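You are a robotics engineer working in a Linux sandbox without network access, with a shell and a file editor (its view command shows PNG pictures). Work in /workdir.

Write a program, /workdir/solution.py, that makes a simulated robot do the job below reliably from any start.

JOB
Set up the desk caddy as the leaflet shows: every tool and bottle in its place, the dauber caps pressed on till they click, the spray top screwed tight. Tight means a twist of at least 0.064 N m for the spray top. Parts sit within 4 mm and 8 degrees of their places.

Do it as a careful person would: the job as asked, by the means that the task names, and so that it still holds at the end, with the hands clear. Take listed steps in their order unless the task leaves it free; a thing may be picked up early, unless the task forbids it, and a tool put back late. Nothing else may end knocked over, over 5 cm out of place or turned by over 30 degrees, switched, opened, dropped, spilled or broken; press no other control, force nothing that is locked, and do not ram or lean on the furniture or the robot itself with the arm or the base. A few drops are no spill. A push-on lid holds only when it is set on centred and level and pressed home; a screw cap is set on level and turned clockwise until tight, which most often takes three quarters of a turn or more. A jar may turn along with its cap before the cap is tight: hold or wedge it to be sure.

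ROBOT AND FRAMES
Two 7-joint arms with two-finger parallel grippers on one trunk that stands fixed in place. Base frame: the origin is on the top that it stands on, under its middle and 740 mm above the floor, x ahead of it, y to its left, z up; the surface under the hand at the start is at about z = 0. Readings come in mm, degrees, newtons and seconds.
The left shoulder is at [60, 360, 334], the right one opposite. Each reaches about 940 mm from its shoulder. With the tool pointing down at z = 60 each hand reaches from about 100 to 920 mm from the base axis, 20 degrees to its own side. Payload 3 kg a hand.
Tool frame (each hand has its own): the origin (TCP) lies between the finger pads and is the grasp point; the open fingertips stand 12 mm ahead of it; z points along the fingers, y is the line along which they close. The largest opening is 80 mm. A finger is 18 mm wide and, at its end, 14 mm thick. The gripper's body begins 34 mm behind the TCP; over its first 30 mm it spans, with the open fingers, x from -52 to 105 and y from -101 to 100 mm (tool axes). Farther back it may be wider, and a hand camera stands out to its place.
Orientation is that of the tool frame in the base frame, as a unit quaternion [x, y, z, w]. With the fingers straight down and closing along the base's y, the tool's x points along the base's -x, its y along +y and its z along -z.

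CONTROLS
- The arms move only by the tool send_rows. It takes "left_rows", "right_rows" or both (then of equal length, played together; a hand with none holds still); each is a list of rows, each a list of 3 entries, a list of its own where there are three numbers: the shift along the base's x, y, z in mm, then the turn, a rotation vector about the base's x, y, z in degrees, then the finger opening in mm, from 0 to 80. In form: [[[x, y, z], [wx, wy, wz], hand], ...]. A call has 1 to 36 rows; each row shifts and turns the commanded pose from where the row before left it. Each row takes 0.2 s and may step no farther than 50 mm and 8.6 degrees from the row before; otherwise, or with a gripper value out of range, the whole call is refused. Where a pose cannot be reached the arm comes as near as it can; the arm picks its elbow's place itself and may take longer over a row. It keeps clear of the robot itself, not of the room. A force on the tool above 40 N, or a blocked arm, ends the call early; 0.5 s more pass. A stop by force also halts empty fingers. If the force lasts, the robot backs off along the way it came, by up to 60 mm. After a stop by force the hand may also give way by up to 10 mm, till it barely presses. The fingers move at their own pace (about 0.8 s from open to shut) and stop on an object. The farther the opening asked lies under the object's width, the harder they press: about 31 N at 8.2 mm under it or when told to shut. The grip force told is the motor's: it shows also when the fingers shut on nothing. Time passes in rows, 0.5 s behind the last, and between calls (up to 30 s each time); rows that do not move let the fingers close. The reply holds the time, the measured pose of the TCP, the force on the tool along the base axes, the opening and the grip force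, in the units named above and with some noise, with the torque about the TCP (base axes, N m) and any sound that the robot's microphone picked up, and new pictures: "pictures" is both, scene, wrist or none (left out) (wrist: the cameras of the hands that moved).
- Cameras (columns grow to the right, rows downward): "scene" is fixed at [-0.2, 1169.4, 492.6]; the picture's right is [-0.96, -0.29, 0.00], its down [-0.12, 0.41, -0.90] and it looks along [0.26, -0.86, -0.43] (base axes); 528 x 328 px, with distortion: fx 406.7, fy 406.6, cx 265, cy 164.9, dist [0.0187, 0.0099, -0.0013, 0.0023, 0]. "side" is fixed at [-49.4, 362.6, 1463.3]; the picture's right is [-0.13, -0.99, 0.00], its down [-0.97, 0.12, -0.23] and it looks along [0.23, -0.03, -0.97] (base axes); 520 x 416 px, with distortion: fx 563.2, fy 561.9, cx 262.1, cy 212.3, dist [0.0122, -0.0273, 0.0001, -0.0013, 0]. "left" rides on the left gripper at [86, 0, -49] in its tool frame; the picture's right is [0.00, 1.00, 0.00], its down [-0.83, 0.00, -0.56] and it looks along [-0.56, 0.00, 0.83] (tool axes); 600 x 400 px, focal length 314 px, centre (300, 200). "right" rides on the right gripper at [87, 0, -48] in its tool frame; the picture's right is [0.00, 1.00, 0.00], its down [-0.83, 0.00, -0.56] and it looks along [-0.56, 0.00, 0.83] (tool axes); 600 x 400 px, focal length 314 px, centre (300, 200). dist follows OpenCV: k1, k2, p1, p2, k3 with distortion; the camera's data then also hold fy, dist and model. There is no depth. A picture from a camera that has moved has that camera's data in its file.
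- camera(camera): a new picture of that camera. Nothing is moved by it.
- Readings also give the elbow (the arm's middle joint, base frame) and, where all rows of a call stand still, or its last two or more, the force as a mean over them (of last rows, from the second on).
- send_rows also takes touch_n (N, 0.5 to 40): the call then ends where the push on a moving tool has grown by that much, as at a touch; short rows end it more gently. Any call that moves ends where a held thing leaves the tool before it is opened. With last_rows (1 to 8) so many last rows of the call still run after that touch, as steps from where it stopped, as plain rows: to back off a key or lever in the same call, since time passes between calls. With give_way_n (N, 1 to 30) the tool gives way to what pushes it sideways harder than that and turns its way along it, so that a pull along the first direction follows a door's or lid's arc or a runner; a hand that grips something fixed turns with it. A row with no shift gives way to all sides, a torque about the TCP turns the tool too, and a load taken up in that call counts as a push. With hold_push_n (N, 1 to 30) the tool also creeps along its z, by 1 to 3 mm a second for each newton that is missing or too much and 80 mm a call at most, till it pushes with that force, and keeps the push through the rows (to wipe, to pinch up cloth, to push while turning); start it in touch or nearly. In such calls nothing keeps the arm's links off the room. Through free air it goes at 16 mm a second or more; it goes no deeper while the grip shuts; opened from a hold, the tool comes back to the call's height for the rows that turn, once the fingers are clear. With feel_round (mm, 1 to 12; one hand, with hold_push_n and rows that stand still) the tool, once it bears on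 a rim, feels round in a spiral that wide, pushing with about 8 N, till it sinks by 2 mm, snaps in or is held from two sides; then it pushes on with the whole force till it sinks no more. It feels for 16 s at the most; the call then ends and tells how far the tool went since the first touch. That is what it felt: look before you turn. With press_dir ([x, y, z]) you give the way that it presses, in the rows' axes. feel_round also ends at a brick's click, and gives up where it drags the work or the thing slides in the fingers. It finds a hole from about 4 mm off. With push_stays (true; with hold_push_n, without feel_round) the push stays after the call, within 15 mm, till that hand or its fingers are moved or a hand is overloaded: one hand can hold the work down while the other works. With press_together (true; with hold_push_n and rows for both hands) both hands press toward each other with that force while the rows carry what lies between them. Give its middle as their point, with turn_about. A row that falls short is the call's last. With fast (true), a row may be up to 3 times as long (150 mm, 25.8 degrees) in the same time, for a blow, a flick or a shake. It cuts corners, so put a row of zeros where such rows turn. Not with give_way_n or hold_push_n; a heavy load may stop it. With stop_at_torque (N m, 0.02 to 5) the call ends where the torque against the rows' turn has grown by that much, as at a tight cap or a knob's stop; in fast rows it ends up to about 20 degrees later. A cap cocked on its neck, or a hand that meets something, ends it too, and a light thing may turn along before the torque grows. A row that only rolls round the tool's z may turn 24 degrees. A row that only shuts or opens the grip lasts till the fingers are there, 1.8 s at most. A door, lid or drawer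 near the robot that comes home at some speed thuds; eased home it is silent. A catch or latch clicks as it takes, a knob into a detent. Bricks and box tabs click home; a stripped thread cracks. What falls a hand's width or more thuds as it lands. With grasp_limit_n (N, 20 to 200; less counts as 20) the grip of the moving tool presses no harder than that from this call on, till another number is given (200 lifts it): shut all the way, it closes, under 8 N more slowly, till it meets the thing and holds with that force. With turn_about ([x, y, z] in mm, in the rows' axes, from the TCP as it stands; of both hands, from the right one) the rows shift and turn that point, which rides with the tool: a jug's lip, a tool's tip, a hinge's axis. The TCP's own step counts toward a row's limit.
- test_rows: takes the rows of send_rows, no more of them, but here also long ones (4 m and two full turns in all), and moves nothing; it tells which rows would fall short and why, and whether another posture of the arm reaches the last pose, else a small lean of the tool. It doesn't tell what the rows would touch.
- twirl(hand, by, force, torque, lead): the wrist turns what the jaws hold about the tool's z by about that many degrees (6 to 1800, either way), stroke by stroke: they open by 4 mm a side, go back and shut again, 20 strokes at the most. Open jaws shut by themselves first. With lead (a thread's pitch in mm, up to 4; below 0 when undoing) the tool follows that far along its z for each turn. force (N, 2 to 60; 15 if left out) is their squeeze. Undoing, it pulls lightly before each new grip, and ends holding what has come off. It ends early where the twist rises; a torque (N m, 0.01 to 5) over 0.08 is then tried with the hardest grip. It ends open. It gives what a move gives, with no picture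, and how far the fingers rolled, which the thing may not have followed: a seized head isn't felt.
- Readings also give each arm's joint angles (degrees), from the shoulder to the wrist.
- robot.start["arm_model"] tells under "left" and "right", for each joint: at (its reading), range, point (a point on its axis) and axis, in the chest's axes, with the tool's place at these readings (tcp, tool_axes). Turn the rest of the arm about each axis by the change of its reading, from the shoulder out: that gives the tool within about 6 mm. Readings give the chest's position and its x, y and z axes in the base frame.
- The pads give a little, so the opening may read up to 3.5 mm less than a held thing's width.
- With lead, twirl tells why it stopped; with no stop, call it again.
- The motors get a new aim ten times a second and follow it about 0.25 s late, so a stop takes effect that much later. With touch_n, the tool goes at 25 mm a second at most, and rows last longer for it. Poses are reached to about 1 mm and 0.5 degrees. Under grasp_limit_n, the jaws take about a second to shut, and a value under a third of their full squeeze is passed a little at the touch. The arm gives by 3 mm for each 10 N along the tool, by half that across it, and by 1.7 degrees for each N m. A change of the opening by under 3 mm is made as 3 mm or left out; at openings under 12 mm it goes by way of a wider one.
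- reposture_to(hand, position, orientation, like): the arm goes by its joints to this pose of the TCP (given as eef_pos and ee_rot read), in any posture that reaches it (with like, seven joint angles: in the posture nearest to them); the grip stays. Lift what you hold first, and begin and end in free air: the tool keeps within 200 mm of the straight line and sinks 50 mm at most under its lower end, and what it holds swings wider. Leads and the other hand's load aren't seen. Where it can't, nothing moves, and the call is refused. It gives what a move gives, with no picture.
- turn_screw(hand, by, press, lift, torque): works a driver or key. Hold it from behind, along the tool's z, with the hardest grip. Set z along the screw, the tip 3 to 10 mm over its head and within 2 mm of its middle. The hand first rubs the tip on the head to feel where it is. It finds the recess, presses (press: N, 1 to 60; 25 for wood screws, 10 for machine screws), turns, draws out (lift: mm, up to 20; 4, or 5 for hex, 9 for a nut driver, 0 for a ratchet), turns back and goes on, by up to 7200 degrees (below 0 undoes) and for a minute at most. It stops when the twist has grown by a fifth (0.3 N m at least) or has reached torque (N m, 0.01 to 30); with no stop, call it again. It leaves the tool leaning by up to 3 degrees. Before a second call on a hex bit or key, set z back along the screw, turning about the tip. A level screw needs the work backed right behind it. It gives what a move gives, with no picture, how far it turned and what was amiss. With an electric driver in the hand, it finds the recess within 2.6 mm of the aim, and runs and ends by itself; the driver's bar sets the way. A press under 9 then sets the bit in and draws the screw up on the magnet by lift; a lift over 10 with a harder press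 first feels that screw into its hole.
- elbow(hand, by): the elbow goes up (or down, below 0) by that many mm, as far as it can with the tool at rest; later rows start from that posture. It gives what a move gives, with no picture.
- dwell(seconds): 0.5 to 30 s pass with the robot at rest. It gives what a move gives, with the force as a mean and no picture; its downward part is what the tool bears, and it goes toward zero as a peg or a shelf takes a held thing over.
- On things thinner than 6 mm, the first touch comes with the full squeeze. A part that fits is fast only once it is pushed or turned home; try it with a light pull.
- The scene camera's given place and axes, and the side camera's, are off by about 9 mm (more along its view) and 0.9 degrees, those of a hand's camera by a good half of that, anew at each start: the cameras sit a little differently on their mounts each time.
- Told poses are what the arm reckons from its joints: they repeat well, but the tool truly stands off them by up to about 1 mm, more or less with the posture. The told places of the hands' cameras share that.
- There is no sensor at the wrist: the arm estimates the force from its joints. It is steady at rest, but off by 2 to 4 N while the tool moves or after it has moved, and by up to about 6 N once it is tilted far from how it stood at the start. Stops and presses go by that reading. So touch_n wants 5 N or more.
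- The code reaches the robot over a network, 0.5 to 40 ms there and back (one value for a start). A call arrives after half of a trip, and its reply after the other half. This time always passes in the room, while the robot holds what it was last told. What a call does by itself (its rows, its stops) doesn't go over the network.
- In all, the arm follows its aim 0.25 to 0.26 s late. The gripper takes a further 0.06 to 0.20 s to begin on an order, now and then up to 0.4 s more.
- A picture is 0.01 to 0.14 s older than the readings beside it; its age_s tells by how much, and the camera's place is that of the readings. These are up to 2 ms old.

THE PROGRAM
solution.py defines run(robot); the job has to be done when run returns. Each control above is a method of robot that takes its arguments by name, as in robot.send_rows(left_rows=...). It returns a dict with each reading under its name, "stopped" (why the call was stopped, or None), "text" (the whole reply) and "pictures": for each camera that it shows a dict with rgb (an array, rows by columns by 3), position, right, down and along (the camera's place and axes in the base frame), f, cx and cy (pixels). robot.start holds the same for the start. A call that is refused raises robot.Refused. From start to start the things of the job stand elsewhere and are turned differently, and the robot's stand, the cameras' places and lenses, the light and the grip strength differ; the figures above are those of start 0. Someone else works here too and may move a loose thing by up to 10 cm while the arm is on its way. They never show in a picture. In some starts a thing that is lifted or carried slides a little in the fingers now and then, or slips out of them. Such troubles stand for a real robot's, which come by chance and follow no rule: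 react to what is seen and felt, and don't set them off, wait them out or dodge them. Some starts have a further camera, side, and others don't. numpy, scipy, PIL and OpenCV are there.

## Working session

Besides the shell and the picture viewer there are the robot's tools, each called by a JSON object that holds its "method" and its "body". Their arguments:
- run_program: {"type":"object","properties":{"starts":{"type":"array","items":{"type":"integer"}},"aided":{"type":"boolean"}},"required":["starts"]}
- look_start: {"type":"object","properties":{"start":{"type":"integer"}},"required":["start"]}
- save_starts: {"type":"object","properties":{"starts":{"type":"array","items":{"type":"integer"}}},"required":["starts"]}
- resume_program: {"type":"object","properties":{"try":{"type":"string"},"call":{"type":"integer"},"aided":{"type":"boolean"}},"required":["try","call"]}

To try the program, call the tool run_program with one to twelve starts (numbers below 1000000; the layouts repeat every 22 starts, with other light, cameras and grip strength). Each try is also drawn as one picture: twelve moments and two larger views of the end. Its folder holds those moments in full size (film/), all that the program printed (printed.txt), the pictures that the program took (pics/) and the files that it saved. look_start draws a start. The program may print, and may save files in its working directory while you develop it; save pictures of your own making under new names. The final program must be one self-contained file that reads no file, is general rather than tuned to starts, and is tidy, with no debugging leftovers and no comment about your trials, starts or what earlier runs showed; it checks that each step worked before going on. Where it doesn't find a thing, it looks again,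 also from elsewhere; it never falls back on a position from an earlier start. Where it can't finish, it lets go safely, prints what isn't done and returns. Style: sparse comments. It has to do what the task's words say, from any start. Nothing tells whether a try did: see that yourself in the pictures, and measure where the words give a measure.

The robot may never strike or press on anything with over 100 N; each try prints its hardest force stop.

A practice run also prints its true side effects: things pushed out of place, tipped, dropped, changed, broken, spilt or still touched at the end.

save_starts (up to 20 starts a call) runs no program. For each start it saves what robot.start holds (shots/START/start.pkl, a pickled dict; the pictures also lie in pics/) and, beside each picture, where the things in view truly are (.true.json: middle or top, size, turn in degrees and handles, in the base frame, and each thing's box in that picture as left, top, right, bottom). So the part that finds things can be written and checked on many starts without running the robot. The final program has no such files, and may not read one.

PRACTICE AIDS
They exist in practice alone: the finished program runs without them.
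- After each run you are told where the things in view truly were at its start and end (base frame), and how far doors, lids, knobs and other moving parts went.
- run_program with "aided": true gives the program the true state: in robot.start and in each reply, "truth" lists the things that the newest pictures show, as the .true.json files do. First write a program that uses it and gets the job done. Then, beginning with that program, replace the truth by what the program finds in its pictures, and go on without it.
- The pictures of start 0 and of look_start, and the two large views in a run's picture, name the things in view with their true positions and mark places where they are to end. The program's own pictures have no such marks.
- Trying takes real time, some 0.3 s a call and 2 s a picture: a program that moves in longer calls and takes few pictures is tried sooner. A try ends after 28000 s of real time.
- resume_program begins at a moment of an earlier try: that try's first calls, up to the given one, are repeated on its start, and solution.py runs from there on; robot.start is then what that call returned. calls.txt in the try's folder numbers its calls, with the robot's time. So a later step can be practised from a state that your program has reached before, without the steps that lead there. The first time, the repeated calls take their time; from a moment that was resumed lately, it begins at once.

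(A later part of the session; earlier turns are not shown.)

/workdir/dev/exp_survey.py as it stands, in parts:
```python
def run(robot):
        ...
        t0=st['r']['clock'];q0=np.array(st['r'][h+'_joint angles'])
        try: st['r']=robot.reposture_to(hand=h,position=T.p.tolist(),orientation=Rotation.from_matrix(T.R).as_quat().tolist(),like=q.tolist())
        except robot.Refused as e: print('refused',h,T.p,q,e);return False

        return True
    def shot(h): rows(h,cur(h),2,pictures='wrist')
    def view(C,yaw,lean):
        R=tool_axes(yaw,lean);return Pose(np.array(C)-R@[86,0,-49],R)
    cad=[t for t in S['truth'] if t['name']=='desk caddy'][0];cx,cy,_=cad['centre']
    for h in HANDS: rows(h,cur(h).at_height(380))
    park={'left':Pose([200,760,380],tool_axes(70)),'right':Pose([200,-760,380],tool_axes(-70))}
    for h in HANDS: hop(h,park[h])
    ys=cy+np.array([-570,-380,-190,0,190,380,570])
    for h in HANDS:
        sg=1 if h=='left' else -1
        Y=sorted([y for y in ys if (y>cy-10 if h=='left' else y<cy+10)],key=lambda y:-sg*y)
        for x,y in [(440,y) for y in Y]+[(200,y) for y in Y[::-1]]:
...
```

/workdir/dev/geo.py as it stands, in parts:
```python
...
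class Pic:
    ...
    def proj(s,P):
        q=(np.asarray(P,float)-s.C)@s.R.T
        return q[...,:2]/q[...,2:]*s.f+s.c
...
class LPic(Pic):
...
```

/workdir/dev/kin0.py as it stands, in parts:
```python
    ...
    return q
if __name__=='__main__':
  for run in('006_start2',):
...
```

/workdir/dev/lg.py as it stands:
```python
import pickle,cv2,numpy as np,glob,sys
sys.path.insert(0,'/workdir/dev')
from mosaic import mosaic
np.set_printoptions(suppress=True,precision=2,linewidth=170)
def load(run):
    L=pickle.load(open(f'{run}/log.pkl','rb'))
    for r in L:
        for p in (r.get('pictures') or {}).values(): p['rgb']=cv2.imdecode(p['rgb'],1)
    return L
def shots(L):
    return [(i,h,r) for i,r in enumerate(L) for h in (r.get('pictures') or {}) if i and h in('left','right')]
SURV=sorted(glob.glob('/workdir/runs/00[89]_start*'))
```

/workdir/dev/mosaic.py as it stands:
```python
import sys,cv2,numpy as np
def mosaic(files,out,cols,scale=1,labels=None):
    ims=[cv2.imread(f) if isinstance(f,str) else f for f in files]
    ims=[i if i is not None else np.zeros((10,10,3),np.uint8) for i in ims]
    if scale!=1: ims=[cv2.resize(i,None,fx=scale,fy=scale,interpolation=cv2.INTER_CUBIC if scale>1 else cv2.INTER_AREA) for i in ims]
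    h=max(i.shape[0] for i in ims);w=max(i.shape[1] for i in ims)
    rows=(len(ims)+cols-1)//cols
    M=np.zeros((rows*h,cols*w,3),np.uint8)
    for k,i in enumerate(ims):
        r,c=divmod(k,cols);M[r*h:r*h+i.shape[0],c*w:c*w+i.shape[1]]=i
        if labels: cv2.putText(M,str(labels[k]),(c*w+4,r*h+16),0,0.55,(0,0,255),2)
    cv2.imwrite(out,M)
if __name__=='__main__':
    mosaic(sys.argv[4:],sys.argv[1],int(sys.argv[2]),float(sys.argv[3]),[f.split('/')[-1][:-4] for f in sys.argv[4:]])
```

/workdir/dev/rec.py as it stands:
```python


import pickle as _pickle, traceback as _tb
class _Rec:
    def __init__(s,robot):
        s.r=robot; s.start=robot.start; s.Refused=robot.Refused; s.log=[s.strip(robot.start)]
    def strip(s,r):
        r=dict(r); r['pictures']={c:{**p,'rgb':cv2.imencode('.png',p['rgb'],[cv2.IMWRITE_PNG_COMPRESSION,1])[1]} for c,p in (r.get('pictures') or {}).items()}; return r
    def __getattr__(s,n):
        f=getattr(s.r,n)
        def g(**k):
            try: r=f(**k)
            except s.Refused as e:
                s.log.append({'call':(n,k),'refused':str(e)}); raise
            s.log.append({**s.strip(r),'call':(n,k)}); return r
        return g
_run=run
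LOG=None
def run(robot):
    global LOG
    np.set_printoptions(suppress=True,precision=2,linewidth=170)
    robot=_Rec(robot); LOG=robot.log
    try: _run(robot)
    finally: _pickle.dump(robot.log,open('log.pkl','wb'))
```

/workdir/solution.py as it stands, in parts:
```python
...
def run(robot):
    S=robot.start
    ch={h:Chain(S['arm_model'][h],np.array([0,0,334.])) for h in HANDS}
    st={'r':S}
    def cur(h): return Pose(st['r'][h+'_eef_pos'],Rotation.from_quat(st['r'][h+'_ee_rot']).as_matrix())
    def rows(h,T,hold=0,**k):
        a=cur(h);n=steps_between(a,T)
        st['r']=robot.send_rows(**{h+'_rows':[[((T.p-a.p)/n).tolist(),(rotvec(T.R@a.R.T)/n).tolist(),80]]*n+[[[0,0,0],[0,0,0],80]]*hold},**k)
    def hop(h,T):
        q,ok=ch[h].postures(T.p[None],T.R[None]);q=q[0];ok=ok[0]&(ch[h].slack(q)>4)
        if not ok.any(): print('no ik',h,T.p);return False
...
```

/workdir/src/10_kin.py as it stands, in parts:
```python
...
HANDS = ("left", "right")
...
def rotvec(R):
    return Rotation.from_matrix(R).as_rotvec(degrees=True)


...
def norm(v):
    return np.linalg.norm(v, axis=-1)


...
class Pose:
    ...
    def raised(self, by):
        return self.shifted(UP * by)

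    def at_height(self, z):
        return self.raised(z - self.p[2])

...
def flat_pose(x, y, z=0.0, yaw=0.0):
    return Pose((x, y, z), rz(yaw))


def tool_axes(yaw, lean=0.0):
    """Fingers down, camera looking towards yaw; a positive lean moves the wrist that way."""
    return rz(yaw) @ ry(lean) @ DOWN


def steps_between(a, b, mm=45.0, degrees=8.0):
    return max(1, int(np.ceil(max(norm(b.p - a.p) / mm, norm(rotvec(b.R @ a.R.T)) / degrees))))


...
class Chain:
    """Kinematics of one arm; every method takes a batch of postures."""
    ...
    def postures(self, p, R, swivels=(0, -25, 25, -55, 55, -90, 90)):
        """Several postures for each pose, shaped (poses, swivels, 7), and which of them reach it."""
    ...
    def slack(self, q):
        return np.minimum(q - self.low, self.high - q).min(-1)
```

View /workdir/view/a.png

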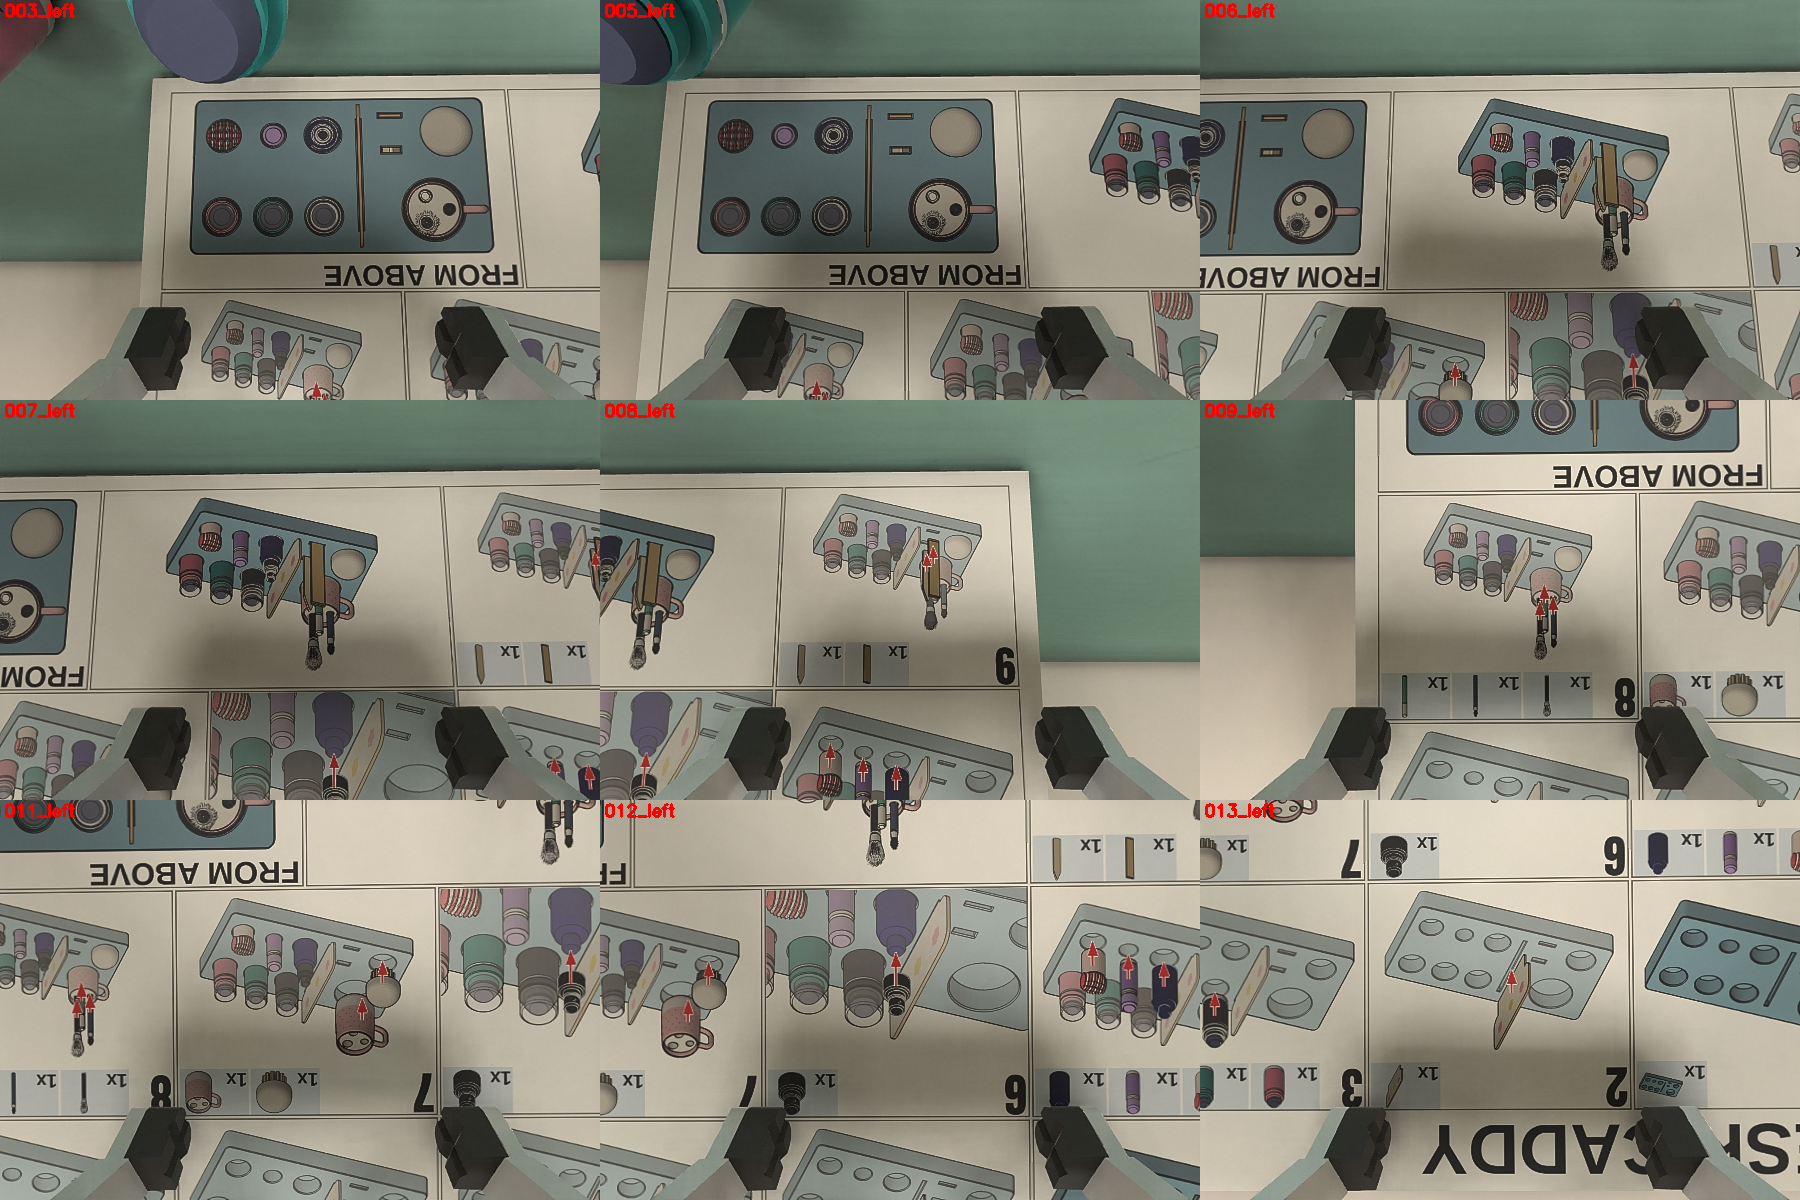

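View /workdir/view/b.png

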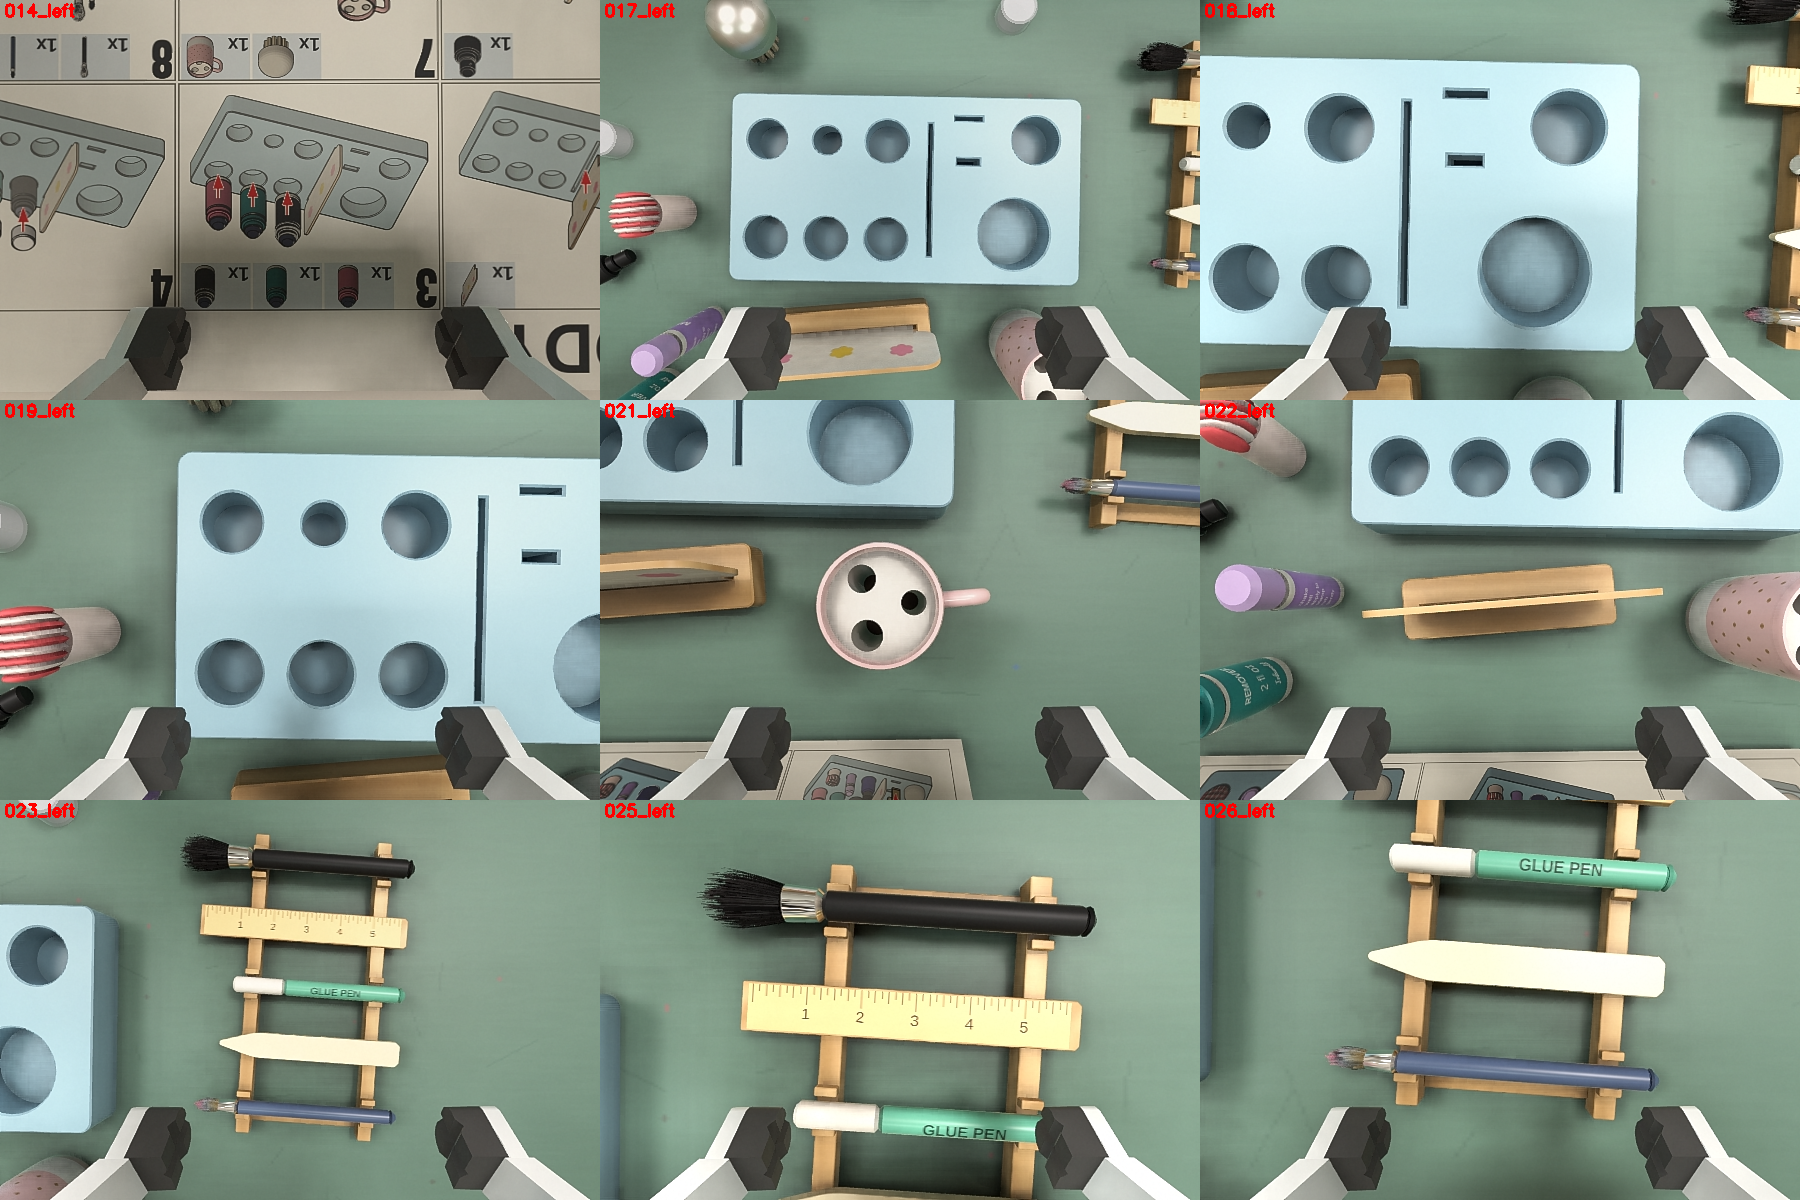

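```bash
cd /workdir && cat > dev/ortho.py <<'E'
import sys; sys.path.insert(0,'/workdir/dev')
from lg import *; from geo import *
def ortho(L,z=15,res=1.2,x=(0,760),y=None):
    cy=[t for t in L[0]['truth'] if t['name']=='desk caddy'][0]['centre'][1]
    y=y or (cy-620,cy+520)
    X,Y=np.meshgrid(np.arange(x[1],x[0],-1/res),np.arange(y[1],y[0],-1/res),indexing='ij')
    P=np.dstack([X,Y,0*X+z]);best=np.full(X.shape,-1.);out=np.zeros(X.shape+(3,),np.uint8)
    for i,h,r in shots(L):
        p=LPic(r['pictures'][h])
        if p.C[2]<380: continue
        uv=p.proj(P).astype(np.float32);d=p.C-P;w=d[...,2]/np.linalg.norm(d,axis=2)
        ok=(uv[...,0]>0)&(uv[...,0]<600)&(uv[...,1]>0)&((uv[...,1]<300)|((abs(uv[...,0]-300)<100)&(uv[...,1]<399)))&(w>best)
        out[ok]=cv2.remap(p.bgr,uv[...,0]-.5,uv[...,1]-.5,cv2.INTER_CUBIC)[ok];best[ok]=w[ok]
    for v in range(int(y[0]//100+1)*100,int(y[1]),100): c=int((y[1]-v)*res);cv2.line(out,(c,0),(c,12),(0,255,255));cv2.putText(out,str(v),(c+2,24),0,.45,(0,255,255))
    for v in range(100,int(x[1]),100): c=int((x[1]-v)*res);cv2.line(out,(0,c),(12,c),(0,255,255));cv2.putText(out,str(v),(14,c+4),0,.45,(0,255,255))
    return out
if __name__=='__main__':
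    L=load(sys.argv[1]);cv2.imwrite('view/a.png',ortho(L))
    for t in L[0]['truth']: print(t['name'],t['centre'],t['yaw'])
E
python dev/ortho.py runs/008_start46
```

```text
desk caddy [308.0, 130.0, 15.0] -90.0
spotted cup [477.0, 229.0, 39.0] -61.0
dome brush [98.0, -17.0, 28.0] -123.0
caddy divider [458.0, 20.0, 44.0] -82.0
pocket ruler [293.0, 466.0, 16.0] 155.0
paper creaser [376.0, 438.0, 17.0] 155.0
black dauber [217.0, -103.0, 39.0] -46.0
teal dauber [452.0, -178.0, 39.0] -15.0
pink dauber [158.0, -239.0, 39.0] 130.0
spritz bottle [52.0, -155.0, 40.0] 114.0
mini mister [449.0, -84.0, 41.0] 50.0
stamp scrubber [595.0, -186.0, 31.0] 40.0
mop brush [249.0, 479.0, 20.0] 155.0
glue pen [339.0, 460.0, 20.0] 155.0
detail brush [414.0, 412.0, 19.0] 155.0
dauber cap [393.0, -126.0, 10.0] -35.0
```

View /workdir/view/a.png

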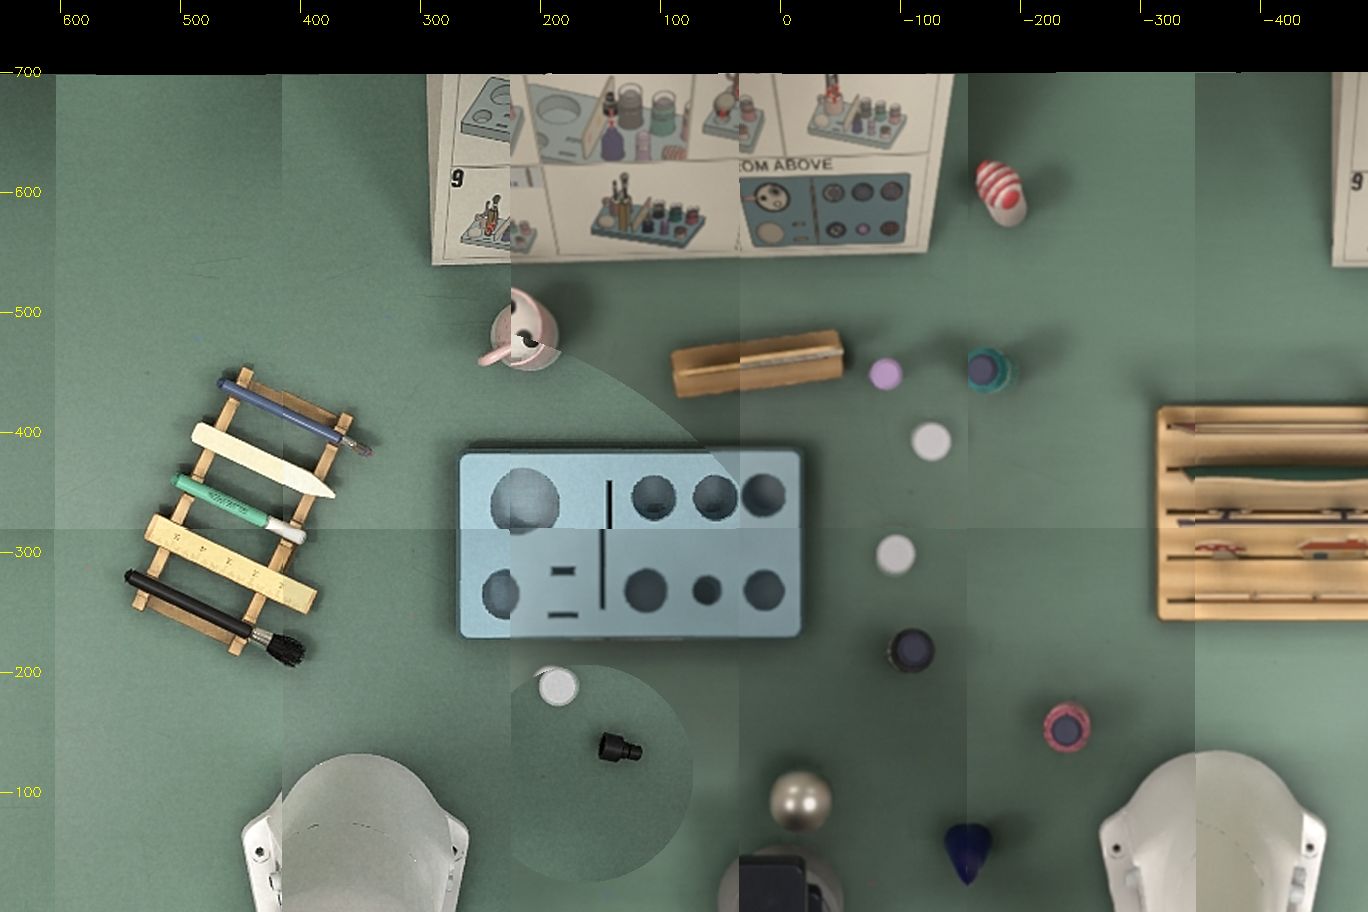

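```bash
cd /workdir && cat > /tmp/o.py <<'E'
import sys; sys.path.insert(0,'/workdir/dev')
from ortho import *
ims=[];lab=[]
for s in SURV:
    L=load(s);ims.append(ortho(L,res=.55,x=(0,700)));n=int(s.split('start')[1]);lab.append(f'      {n} L{n%22}')
mosaic(ims,'view/a.png',3,1,lab)
E
python /tmp/o.py
```

```text
(no output)
```

View /workdir/view/a.png

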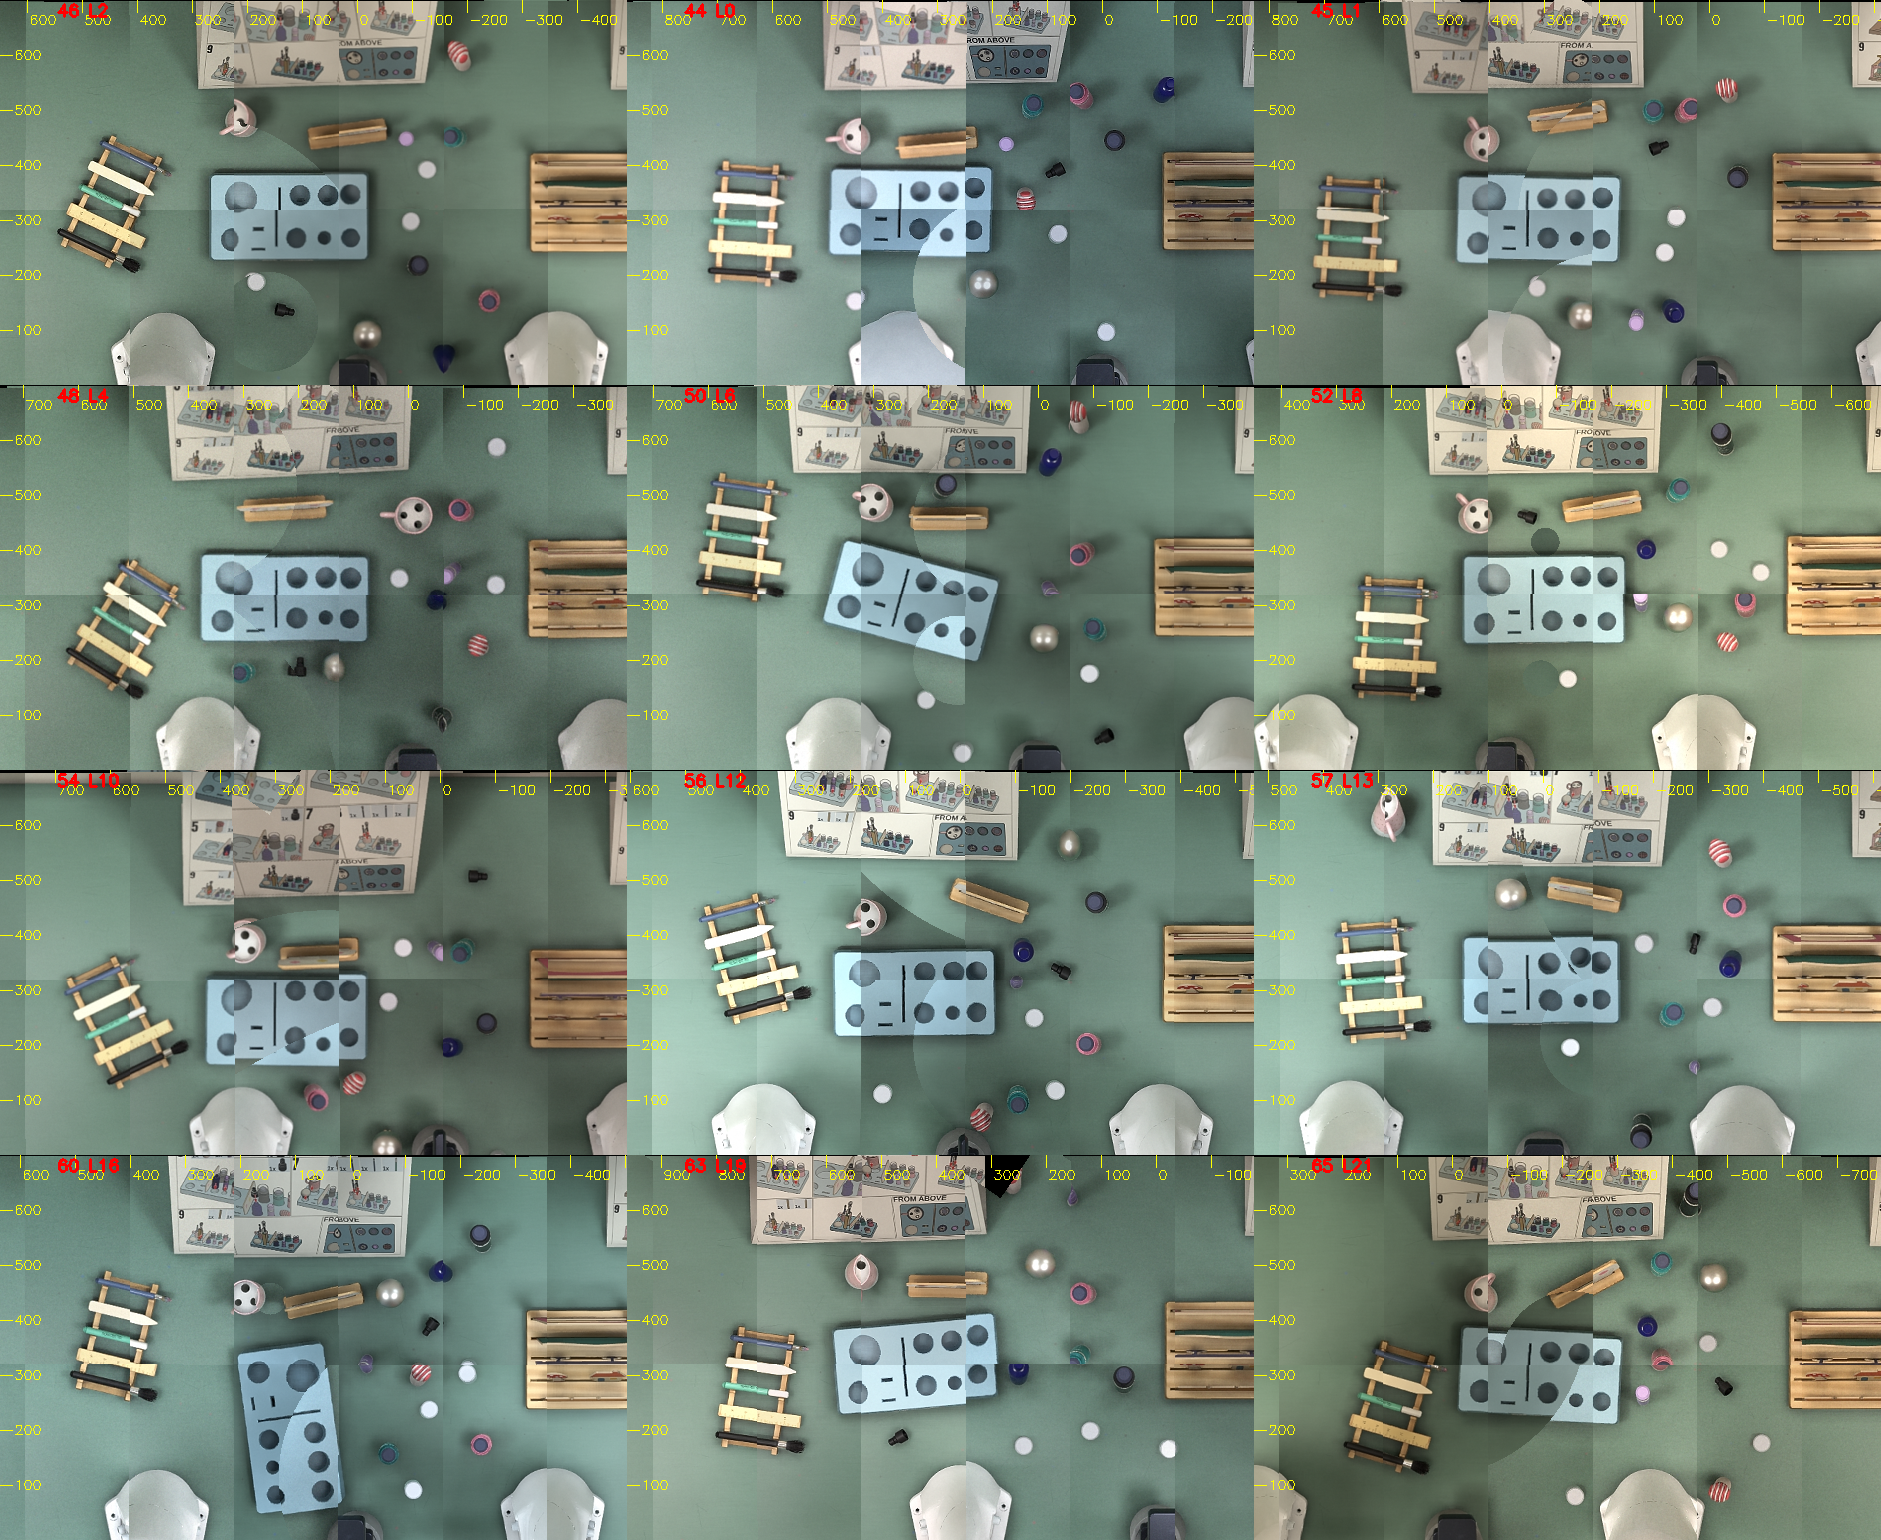

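```bash
cd /workdir && python dev/ortho.py runs/009_start56 && cat > /tmp/o.py <<'E'
import sys; sys.path.insert(0,'/workdir/dev')
from ortho import *
L=load('runs/009_start56')
cv2.imwrite('view/a.png',ortho(L,z=14,res=2,x=(50,500),y=(-300,200)))
print(L[-1]['text'])
E
python /tmp/o.py
```

```text
desk caddy [299.0, 87.0, 15.0] -89.0
spotted cup [433.0, 180.0, 39.0] -72.0
dome brush [559.0, -195.0, 28.0] 40.0
caddy divider [466.0, -48.0, 44.0] -109.0
pocket ruler [320.0, 372.0, 16.0] -165.0
paper creaser [403.0, 404.0, 17.0] -165.0
black dauber [460.0, -248.0, 39.0] -45.0
teal dauber [112.0, -99.0, 39.0] 107.0
pink dauber [205.0, -235.0, 39.0] 154.0
spritz bottle [381.0, -109.0, 40.0] -45.0
mini mister [318.0, -98.0, 41.0] 46.0
stamp scrubber [83.0, -38.0, 31.0] 33.0
mop brush [279.0, 354.0, 20.0] -165.0
glue pen [361.0, 397.0, 20.0] -165.0
detail brush [449.0, 408.0, 19.0] -165.0
dauber cap [122.0, -167.0, 10.0] 93.0
clock: 111.2
left_eef_pos: [200.2, 760.0, 380.2]
left_ee_rot: [-0.574, 0.819, 0.0, 0.0]
left_contact_force: [0.4, 1.4, -0.3]
left_wrist_torque: [-0.15, 0.0, -0.01]
left_width: 80.0
left_finger_force: 0.0
left_joint angles: [-69.1, -23.6, -1.4, 135.9, -0.6, 67.6, -0.2]
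left_elbow: [39.9, 313.0, 656.9]
right_eef_pos: [199.4, -759.9, 379.6]
right_ee_rot: [0.574, 0.819, -0.001, 0.0]
right_contact_force: [2.3, 0.8, -1.3]
right_wrist_torque: [-0.1, 0.24, -0.05]
right_width: 80.0
right_finger_force: 0.1
right_joint angles: [-69.0, -23.6, -1.5, 136.0, -0.8, 67.6, -0.1]
right_elbow: [39.9, -313.2, 657.1]
chest position: [-0.2, -0.0, 334.0]
chest axes: [[1.0, -0.0001, 0.0], [0.0001, 1.0, 0.0], [0.0, 0.0, 1.0]]
```

View /workdir/view/a.png

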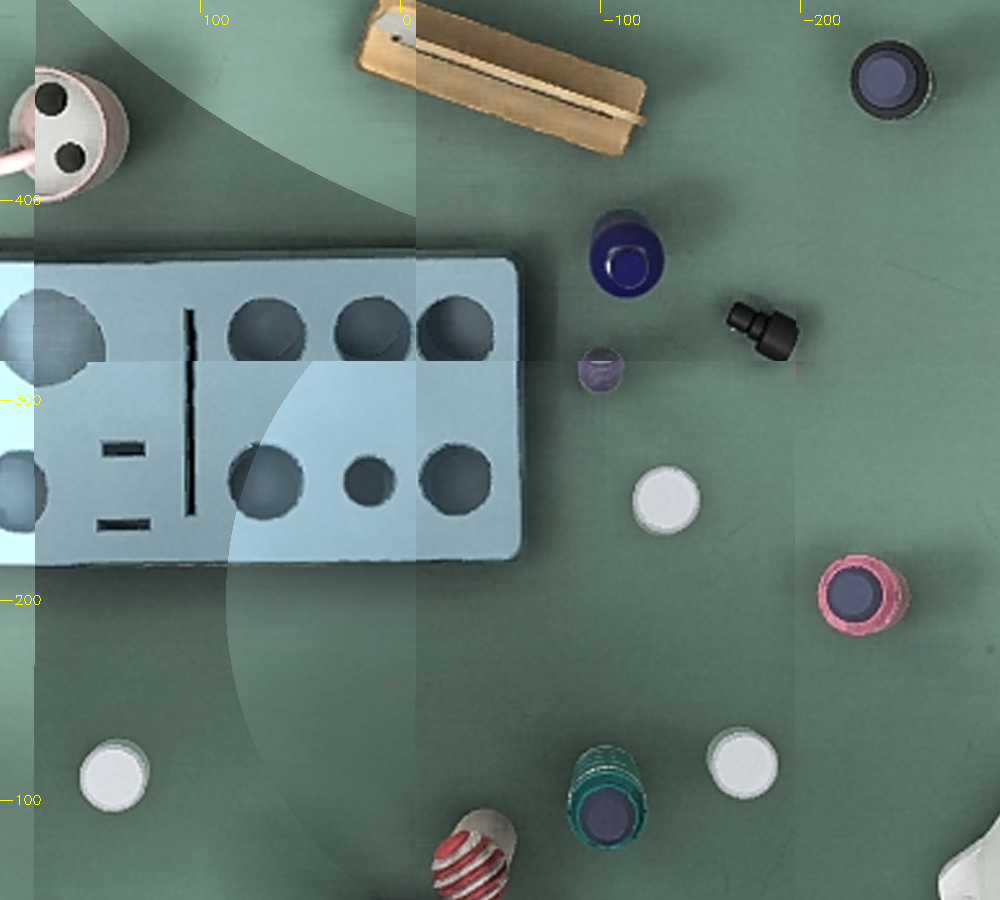

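```bash
cd /workdir && cat > dev/build.py <<'E'
"""build.py final | dev [extra files...] | only file1 file2 ..."""
import sys,glob
mode=sys.argv[1];extra=sys.argv[2:]
parts=sorted(glob.glob('/workdir/src/*.py')) if mode!='only' else []
parts+=extra
if mode!='final': parts.append('/workdir/dev/rec.py')
open('/workdir/solution.py','w').write('\n\n'.join(open(p).read().strip('\n')+'\n' for p in parts))
E
cat > dev/hl.py <<'E'
class X:
    """quick helpers for experiments"""
    def __init__(s,robot):
        s.rb=robot;s.r=robot.start;s.w={h:robot.start[h+'_width'] for h in HANDS}
        s.ch={h:Chain(MODEL[h],np.array([0,0,334.])) for h in HANDS}
    def cur(s,h): return Pose(s.r[h+'_eef_pos'],Rotation.from_quat(s.r[h+'_ee_rot']).as_matrix())
    def call(s,n,**k):
        s.r=getattr(s.rb,n)(**k);return s.r
    def say(s,h,tag=''):
        r=s.r;ex={k:v for k,v in r.items() if k not in BASEKEYS}
        print(tag,'t%.0f'%r['clock'],np.array(r[h+'_eef_pos']),'F',np.array(r[h+'_contact_force']),'T',np.array(r[h+'_wrist_torque']),'w',r[h+'_width'],r[h+'_finger_force'],r['stopped'] or '',ex or '')
    def go(s,h,T,w=None,rest=0,mm=30,deg=8,**k):
        if w is not None: s.w[h]=w
        a=s.cur(h);n=steps_between(a,T,mm,deg)
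        return s.call('send_rows',**{h+'_rows':[[((T.p-a.p)/n).tolist(),(rotvec(T.R@a.R.T)/n).tolist(),s.w[h]]]*n+[[[0,0,0],[0,0,0],s.w[h]]]*rest},**k)
    def grip(s,h,w,n=1,**k):
        s.w[h]=w;return s.call('send_rows',**{h+'_rows':[[[0,0,0],[0,0,0],w]]*n},**k)
    def hop(s,h,T,sw=None):
        q,ok=s.ch[h].postures(T.p[None],T.R[None]);q=q[0];ok=ok[0]&(s.ch[h].slack(q)>4)
        if not ok.any(): print('no ik',h,T.p)
        q=q[ok.argmax() if sw is None else sw]
        return s.call('reposture_to',hand=h,position=T.p.tolist(),orientation=Rotation.from_matrix(T.R).as_quat().tolist(),like=q.tolist())
    def shot(s,h): return s.grip(h,s.w[h],2,pictures='wrist')
def camview(at,yaw,lean,dist):
    R=tool_axes(yaw,lean);return Pose(np.array(at)-dist*R@[-.563,0,.8265]-R@[86,0,-49],R)
E
python - <<'E'
import pickle,json
S=pickle.load(open('/workdir/shots/12/start.pkl','rb'))
with open('/workdir/dev/hl.py','a') as f:
    f.write('MODEL='+json.dumps(S['arm_model'])+'\n')
    f.write('BASEKEYS='+repr(set(S.keys())|{'truth','taken'})+'\n')
E
cat > dev/exp1.py <<'E'
def run(robot):
    x=X(robot)
    for h in HANDS: x.go(h,x.cur(h).at_height(360))
    x.hop('left',Pose([200,760,380],tool_axes(70)))
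    cad=flat_pose(299,87,0,-89.3)
    def show():
        # right holds at (400,0,300); left looks from +y
        x.go('right',x.cur('right').at_height(330))
        x.hop('right',Pose([400,-20,330],tool_axes(90)));x.shot('right')
        x.call('camera',camera='left')
    x.hop('left',camview([400,-20,290],-90,-56,135));x.shot('left')
    def pick(p,yaw,w=60):
        T=Pose(p,tool_axes(yaw));x.hop('right',T.at_height(330));x.go('right',T.raised(60),w=w);x.go('right',T,mm=15,rest=1,pictures='wrist');x.say('right','at')
        x.grip('right',0);x.say('right','grip');x.go('right',T.raised(60));x.say('right','up')
    def back(p,yaw,w=60):
        T=Pose(p,tool_axes(yaw));x.hop('right',T.at_height(330));x.go('right',T.raised(20));x.go('right',T,mm=10);x.grip('right',w);x.go('right',T.at_height(330))
    for p,yaw,w in (((460,-248,72),0,60),((381,-109,74),0,50),((318,-98,76),30,45),((83,-38,54),150,55),((559,-195,36),20,80),((254,-129,15),0,55)):
        pick(p,yaw,w);show();back(p,yaw,w)
E
python dev/build.py only src/10_kin.py dev/hl.py dev/exp1.py
```

```text
(no output)
```

{"method": "run_program", "body": {"starts": [56], "aided": true}}

```text
start 56: the program crashed; ended at 0 s after 0 calls; force stops 0; side effects: none; picture: runs/010_start56/film.png
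truly, at the start (base frame, mm): desk caddy middle [299.0, 87.0, 15.0], turned -89.0 degrees; spotted cup middle [433.0, 180.0, 39.0], turned -72.0 degrees; dome brush middle [559.0, -195.0, 28.0], turned 40.0 degrees; caddy divider middle [466.0, -48.0, 44.0], turned -109.0 degrees; pocket ruler middle [320.0, 372.0, 16.0], turned -165.0 degrees; paper creaser middle [403.0, 404.0, 17.0], turned -165.0 degrees; black dauber middle [460.0, -248.0, 39.0], turned -45.0 degrees; teal dauber middle [112.0, -99.0, 39.0], turned 107.0 degrees; pink dauber middle [205.0, -235.0, 39.0], turned 154.0 degrees; spritz bottle middle [381.0, -109.0, 40.0], turned -45.0 degrees; mini mister middle [318.0, -98.0, 41.0], turned 46.0 degrees; stamp scrubber middle [83.0, -38.0, 31.0], turned 33.0 degrees; mop brush middle [279.0, 354.0, 20.0], turned -165.0 degrees; glue pen middle [361.0, 397.0, 20.0], turned -165.0 degrees; detail brush middle [449.0, 408.0, 19.0], turned -165.0 degrees; dauber cap middle [122.0, -167.0, 10.0], turned 93.0 degrees
truly, at the end (base frame, mm): desk caddy middle [299.0, 87.0, 15.0], turned -89.0 degrees; spotted cup middle [433.0, 180.0, 39.0], turned -72.0 degrees; dome brush middle [559.0, -195.0, 28.0], turned 40.0 degrees; caddy divider middle [466.0, -48.0, 44.0], turned -109.0 degrees; pocket ruler middle [320.0, 372.0, 16.0], turned -165.0 degrees; paper creaser middle [403.0, 404.0, 17.0], turned -165.0 degrees; black dauber middle [460.0, -248.0, 39.0], turned -45.0 degrees; teal dauber middle [112.0, -99.0, 39.0], turned 107.0 degrees; pink dauber middle [205.0, -235.0, 39.0], turned 154.0 degrees; spritz bottle middle [381.0, -109.0, 40.0], turned -45.0 degrees; mini mister middle [318.0, -98.0, 41.0], turned 46.0 degrees; stamp scrubber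 middle [83.0, -38.0, 31.0], turned 33.0 degrees; mop brush middle [279.0, 354.0, 20.0], turned -165.0 degrees; glue pen middle [361.0, 397.0, 20.0], turned -165.0 degrees; detail brush middle [449.0, 408.0, 19.0], turned -165.0 degrees; dauber cap middle [122.0, -167.0, 10.0], turned 93.0 degrees
203, in _run_module_as_main
  File "<frozen runpy>", line 88, in _run_code
          ~~~~~~~~~~~~~~^^^^^^^^^^^^^^^
  File "<frozen runpy>", line 294, in run_path
  File "<frozen runpy>", line 98, in _run_module_code
  File "<frozen runpy>", line 88, in _run_code
  File "solution.py", line 205, in <module>
    MODEL={"left": {"at": [-14.37, -20.58, 1.84, 152.27, 0.97, 48.3, -13.46], "range": [[-164.0, 164.0], [-99.0, 99.0], [-164.0, 164.0], [6.0, 174.0], [-164.0, 164.0], [-33.0, 179.0], [-209.0, 119.0]], "point": [[60.0, 360.0, 0.0], [60.0, 360.0, 0.0], [-47.6, 332.4, 295.9], [27.8, 349.0, 324.9], [360.7, 426.0, 131.0], [360.7, 426.0, 131.0], [446.4, 446.1, 24.0]], "axis": [[0.0, 0.0, -1.0], [-0.2483, 0.9687, 0.0], [0.3405, 0.0873, -0.9362], [-0.219, 0.9757, 0.0113], [-0.7269, -0.1708, 0.6651], [-0.23, 0.9732, -0.0013], [-0.0005, 0.0013, 1.0]], "slides": [false, false, false, false, false, false, false], "tcp": [446.4, 445.9, -76.0], "tool_axes": [[-1.0, 0.0029, -0.0005], [0.0029, 1.0, -0.0013], [0.0005, -0.0013, -1.0]]}, "right": {"at": [22.99, 14.99, 4.14, 109.59, -1.21, 55.47, 27.74], "range": [[-164.0, 164.0], [-99.0, 99.0], [-164.0, 164.0], [6.0, 174.0], [-164.0, 164.0], [-33.0, 179.0], [-209.0, 119.0]], "point": [[60.0, -360.0, 0.0], [60.0, -360.0, 0.0], [135.2, -328.1, 305.3], [206.1, -291.5, 284.0], [528.3, -124.3, 134.2], [528.3, -124.3, 134.2], [606.2, -83.3, 27.2]], "axis": [[0.0, 0.0, 1.0], [-0.3906, 0.9206, 0.0], [0.2381, 0.101, 0.966], [-0.4538, 0.8909, 0.0187], [0.7291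, 0.3833, -0.5669], [-0.4645, 0.8856, 0.0013], [-0.0007, 0.0011, -1.0]], "slides": [false, false, false, false, false, false, false], "tcp": [606.1, -83.1, -72.8], "tool_axes": [[-1.0, 0.0011, 0.0007], [0.0011, 1.0, 0.0011], [-0.0007, 0.0011, -1.0]]}}
                                                                                                                                                                                                                                                                                                                                                                                                                                                                                                                                                                                ^^^^^
NameError: name 'false' is not defined. Did you mean: 'False'?
```

```bash
cd /workdir && sed -i 's/false/False/g' dev/hl.py && python dev/build.py only src/10_kin.py dev/hl.py dev/exp1.py && python -c "
import runpy;runpy.run_path('solution.py')"
```

```text
(no output)
```

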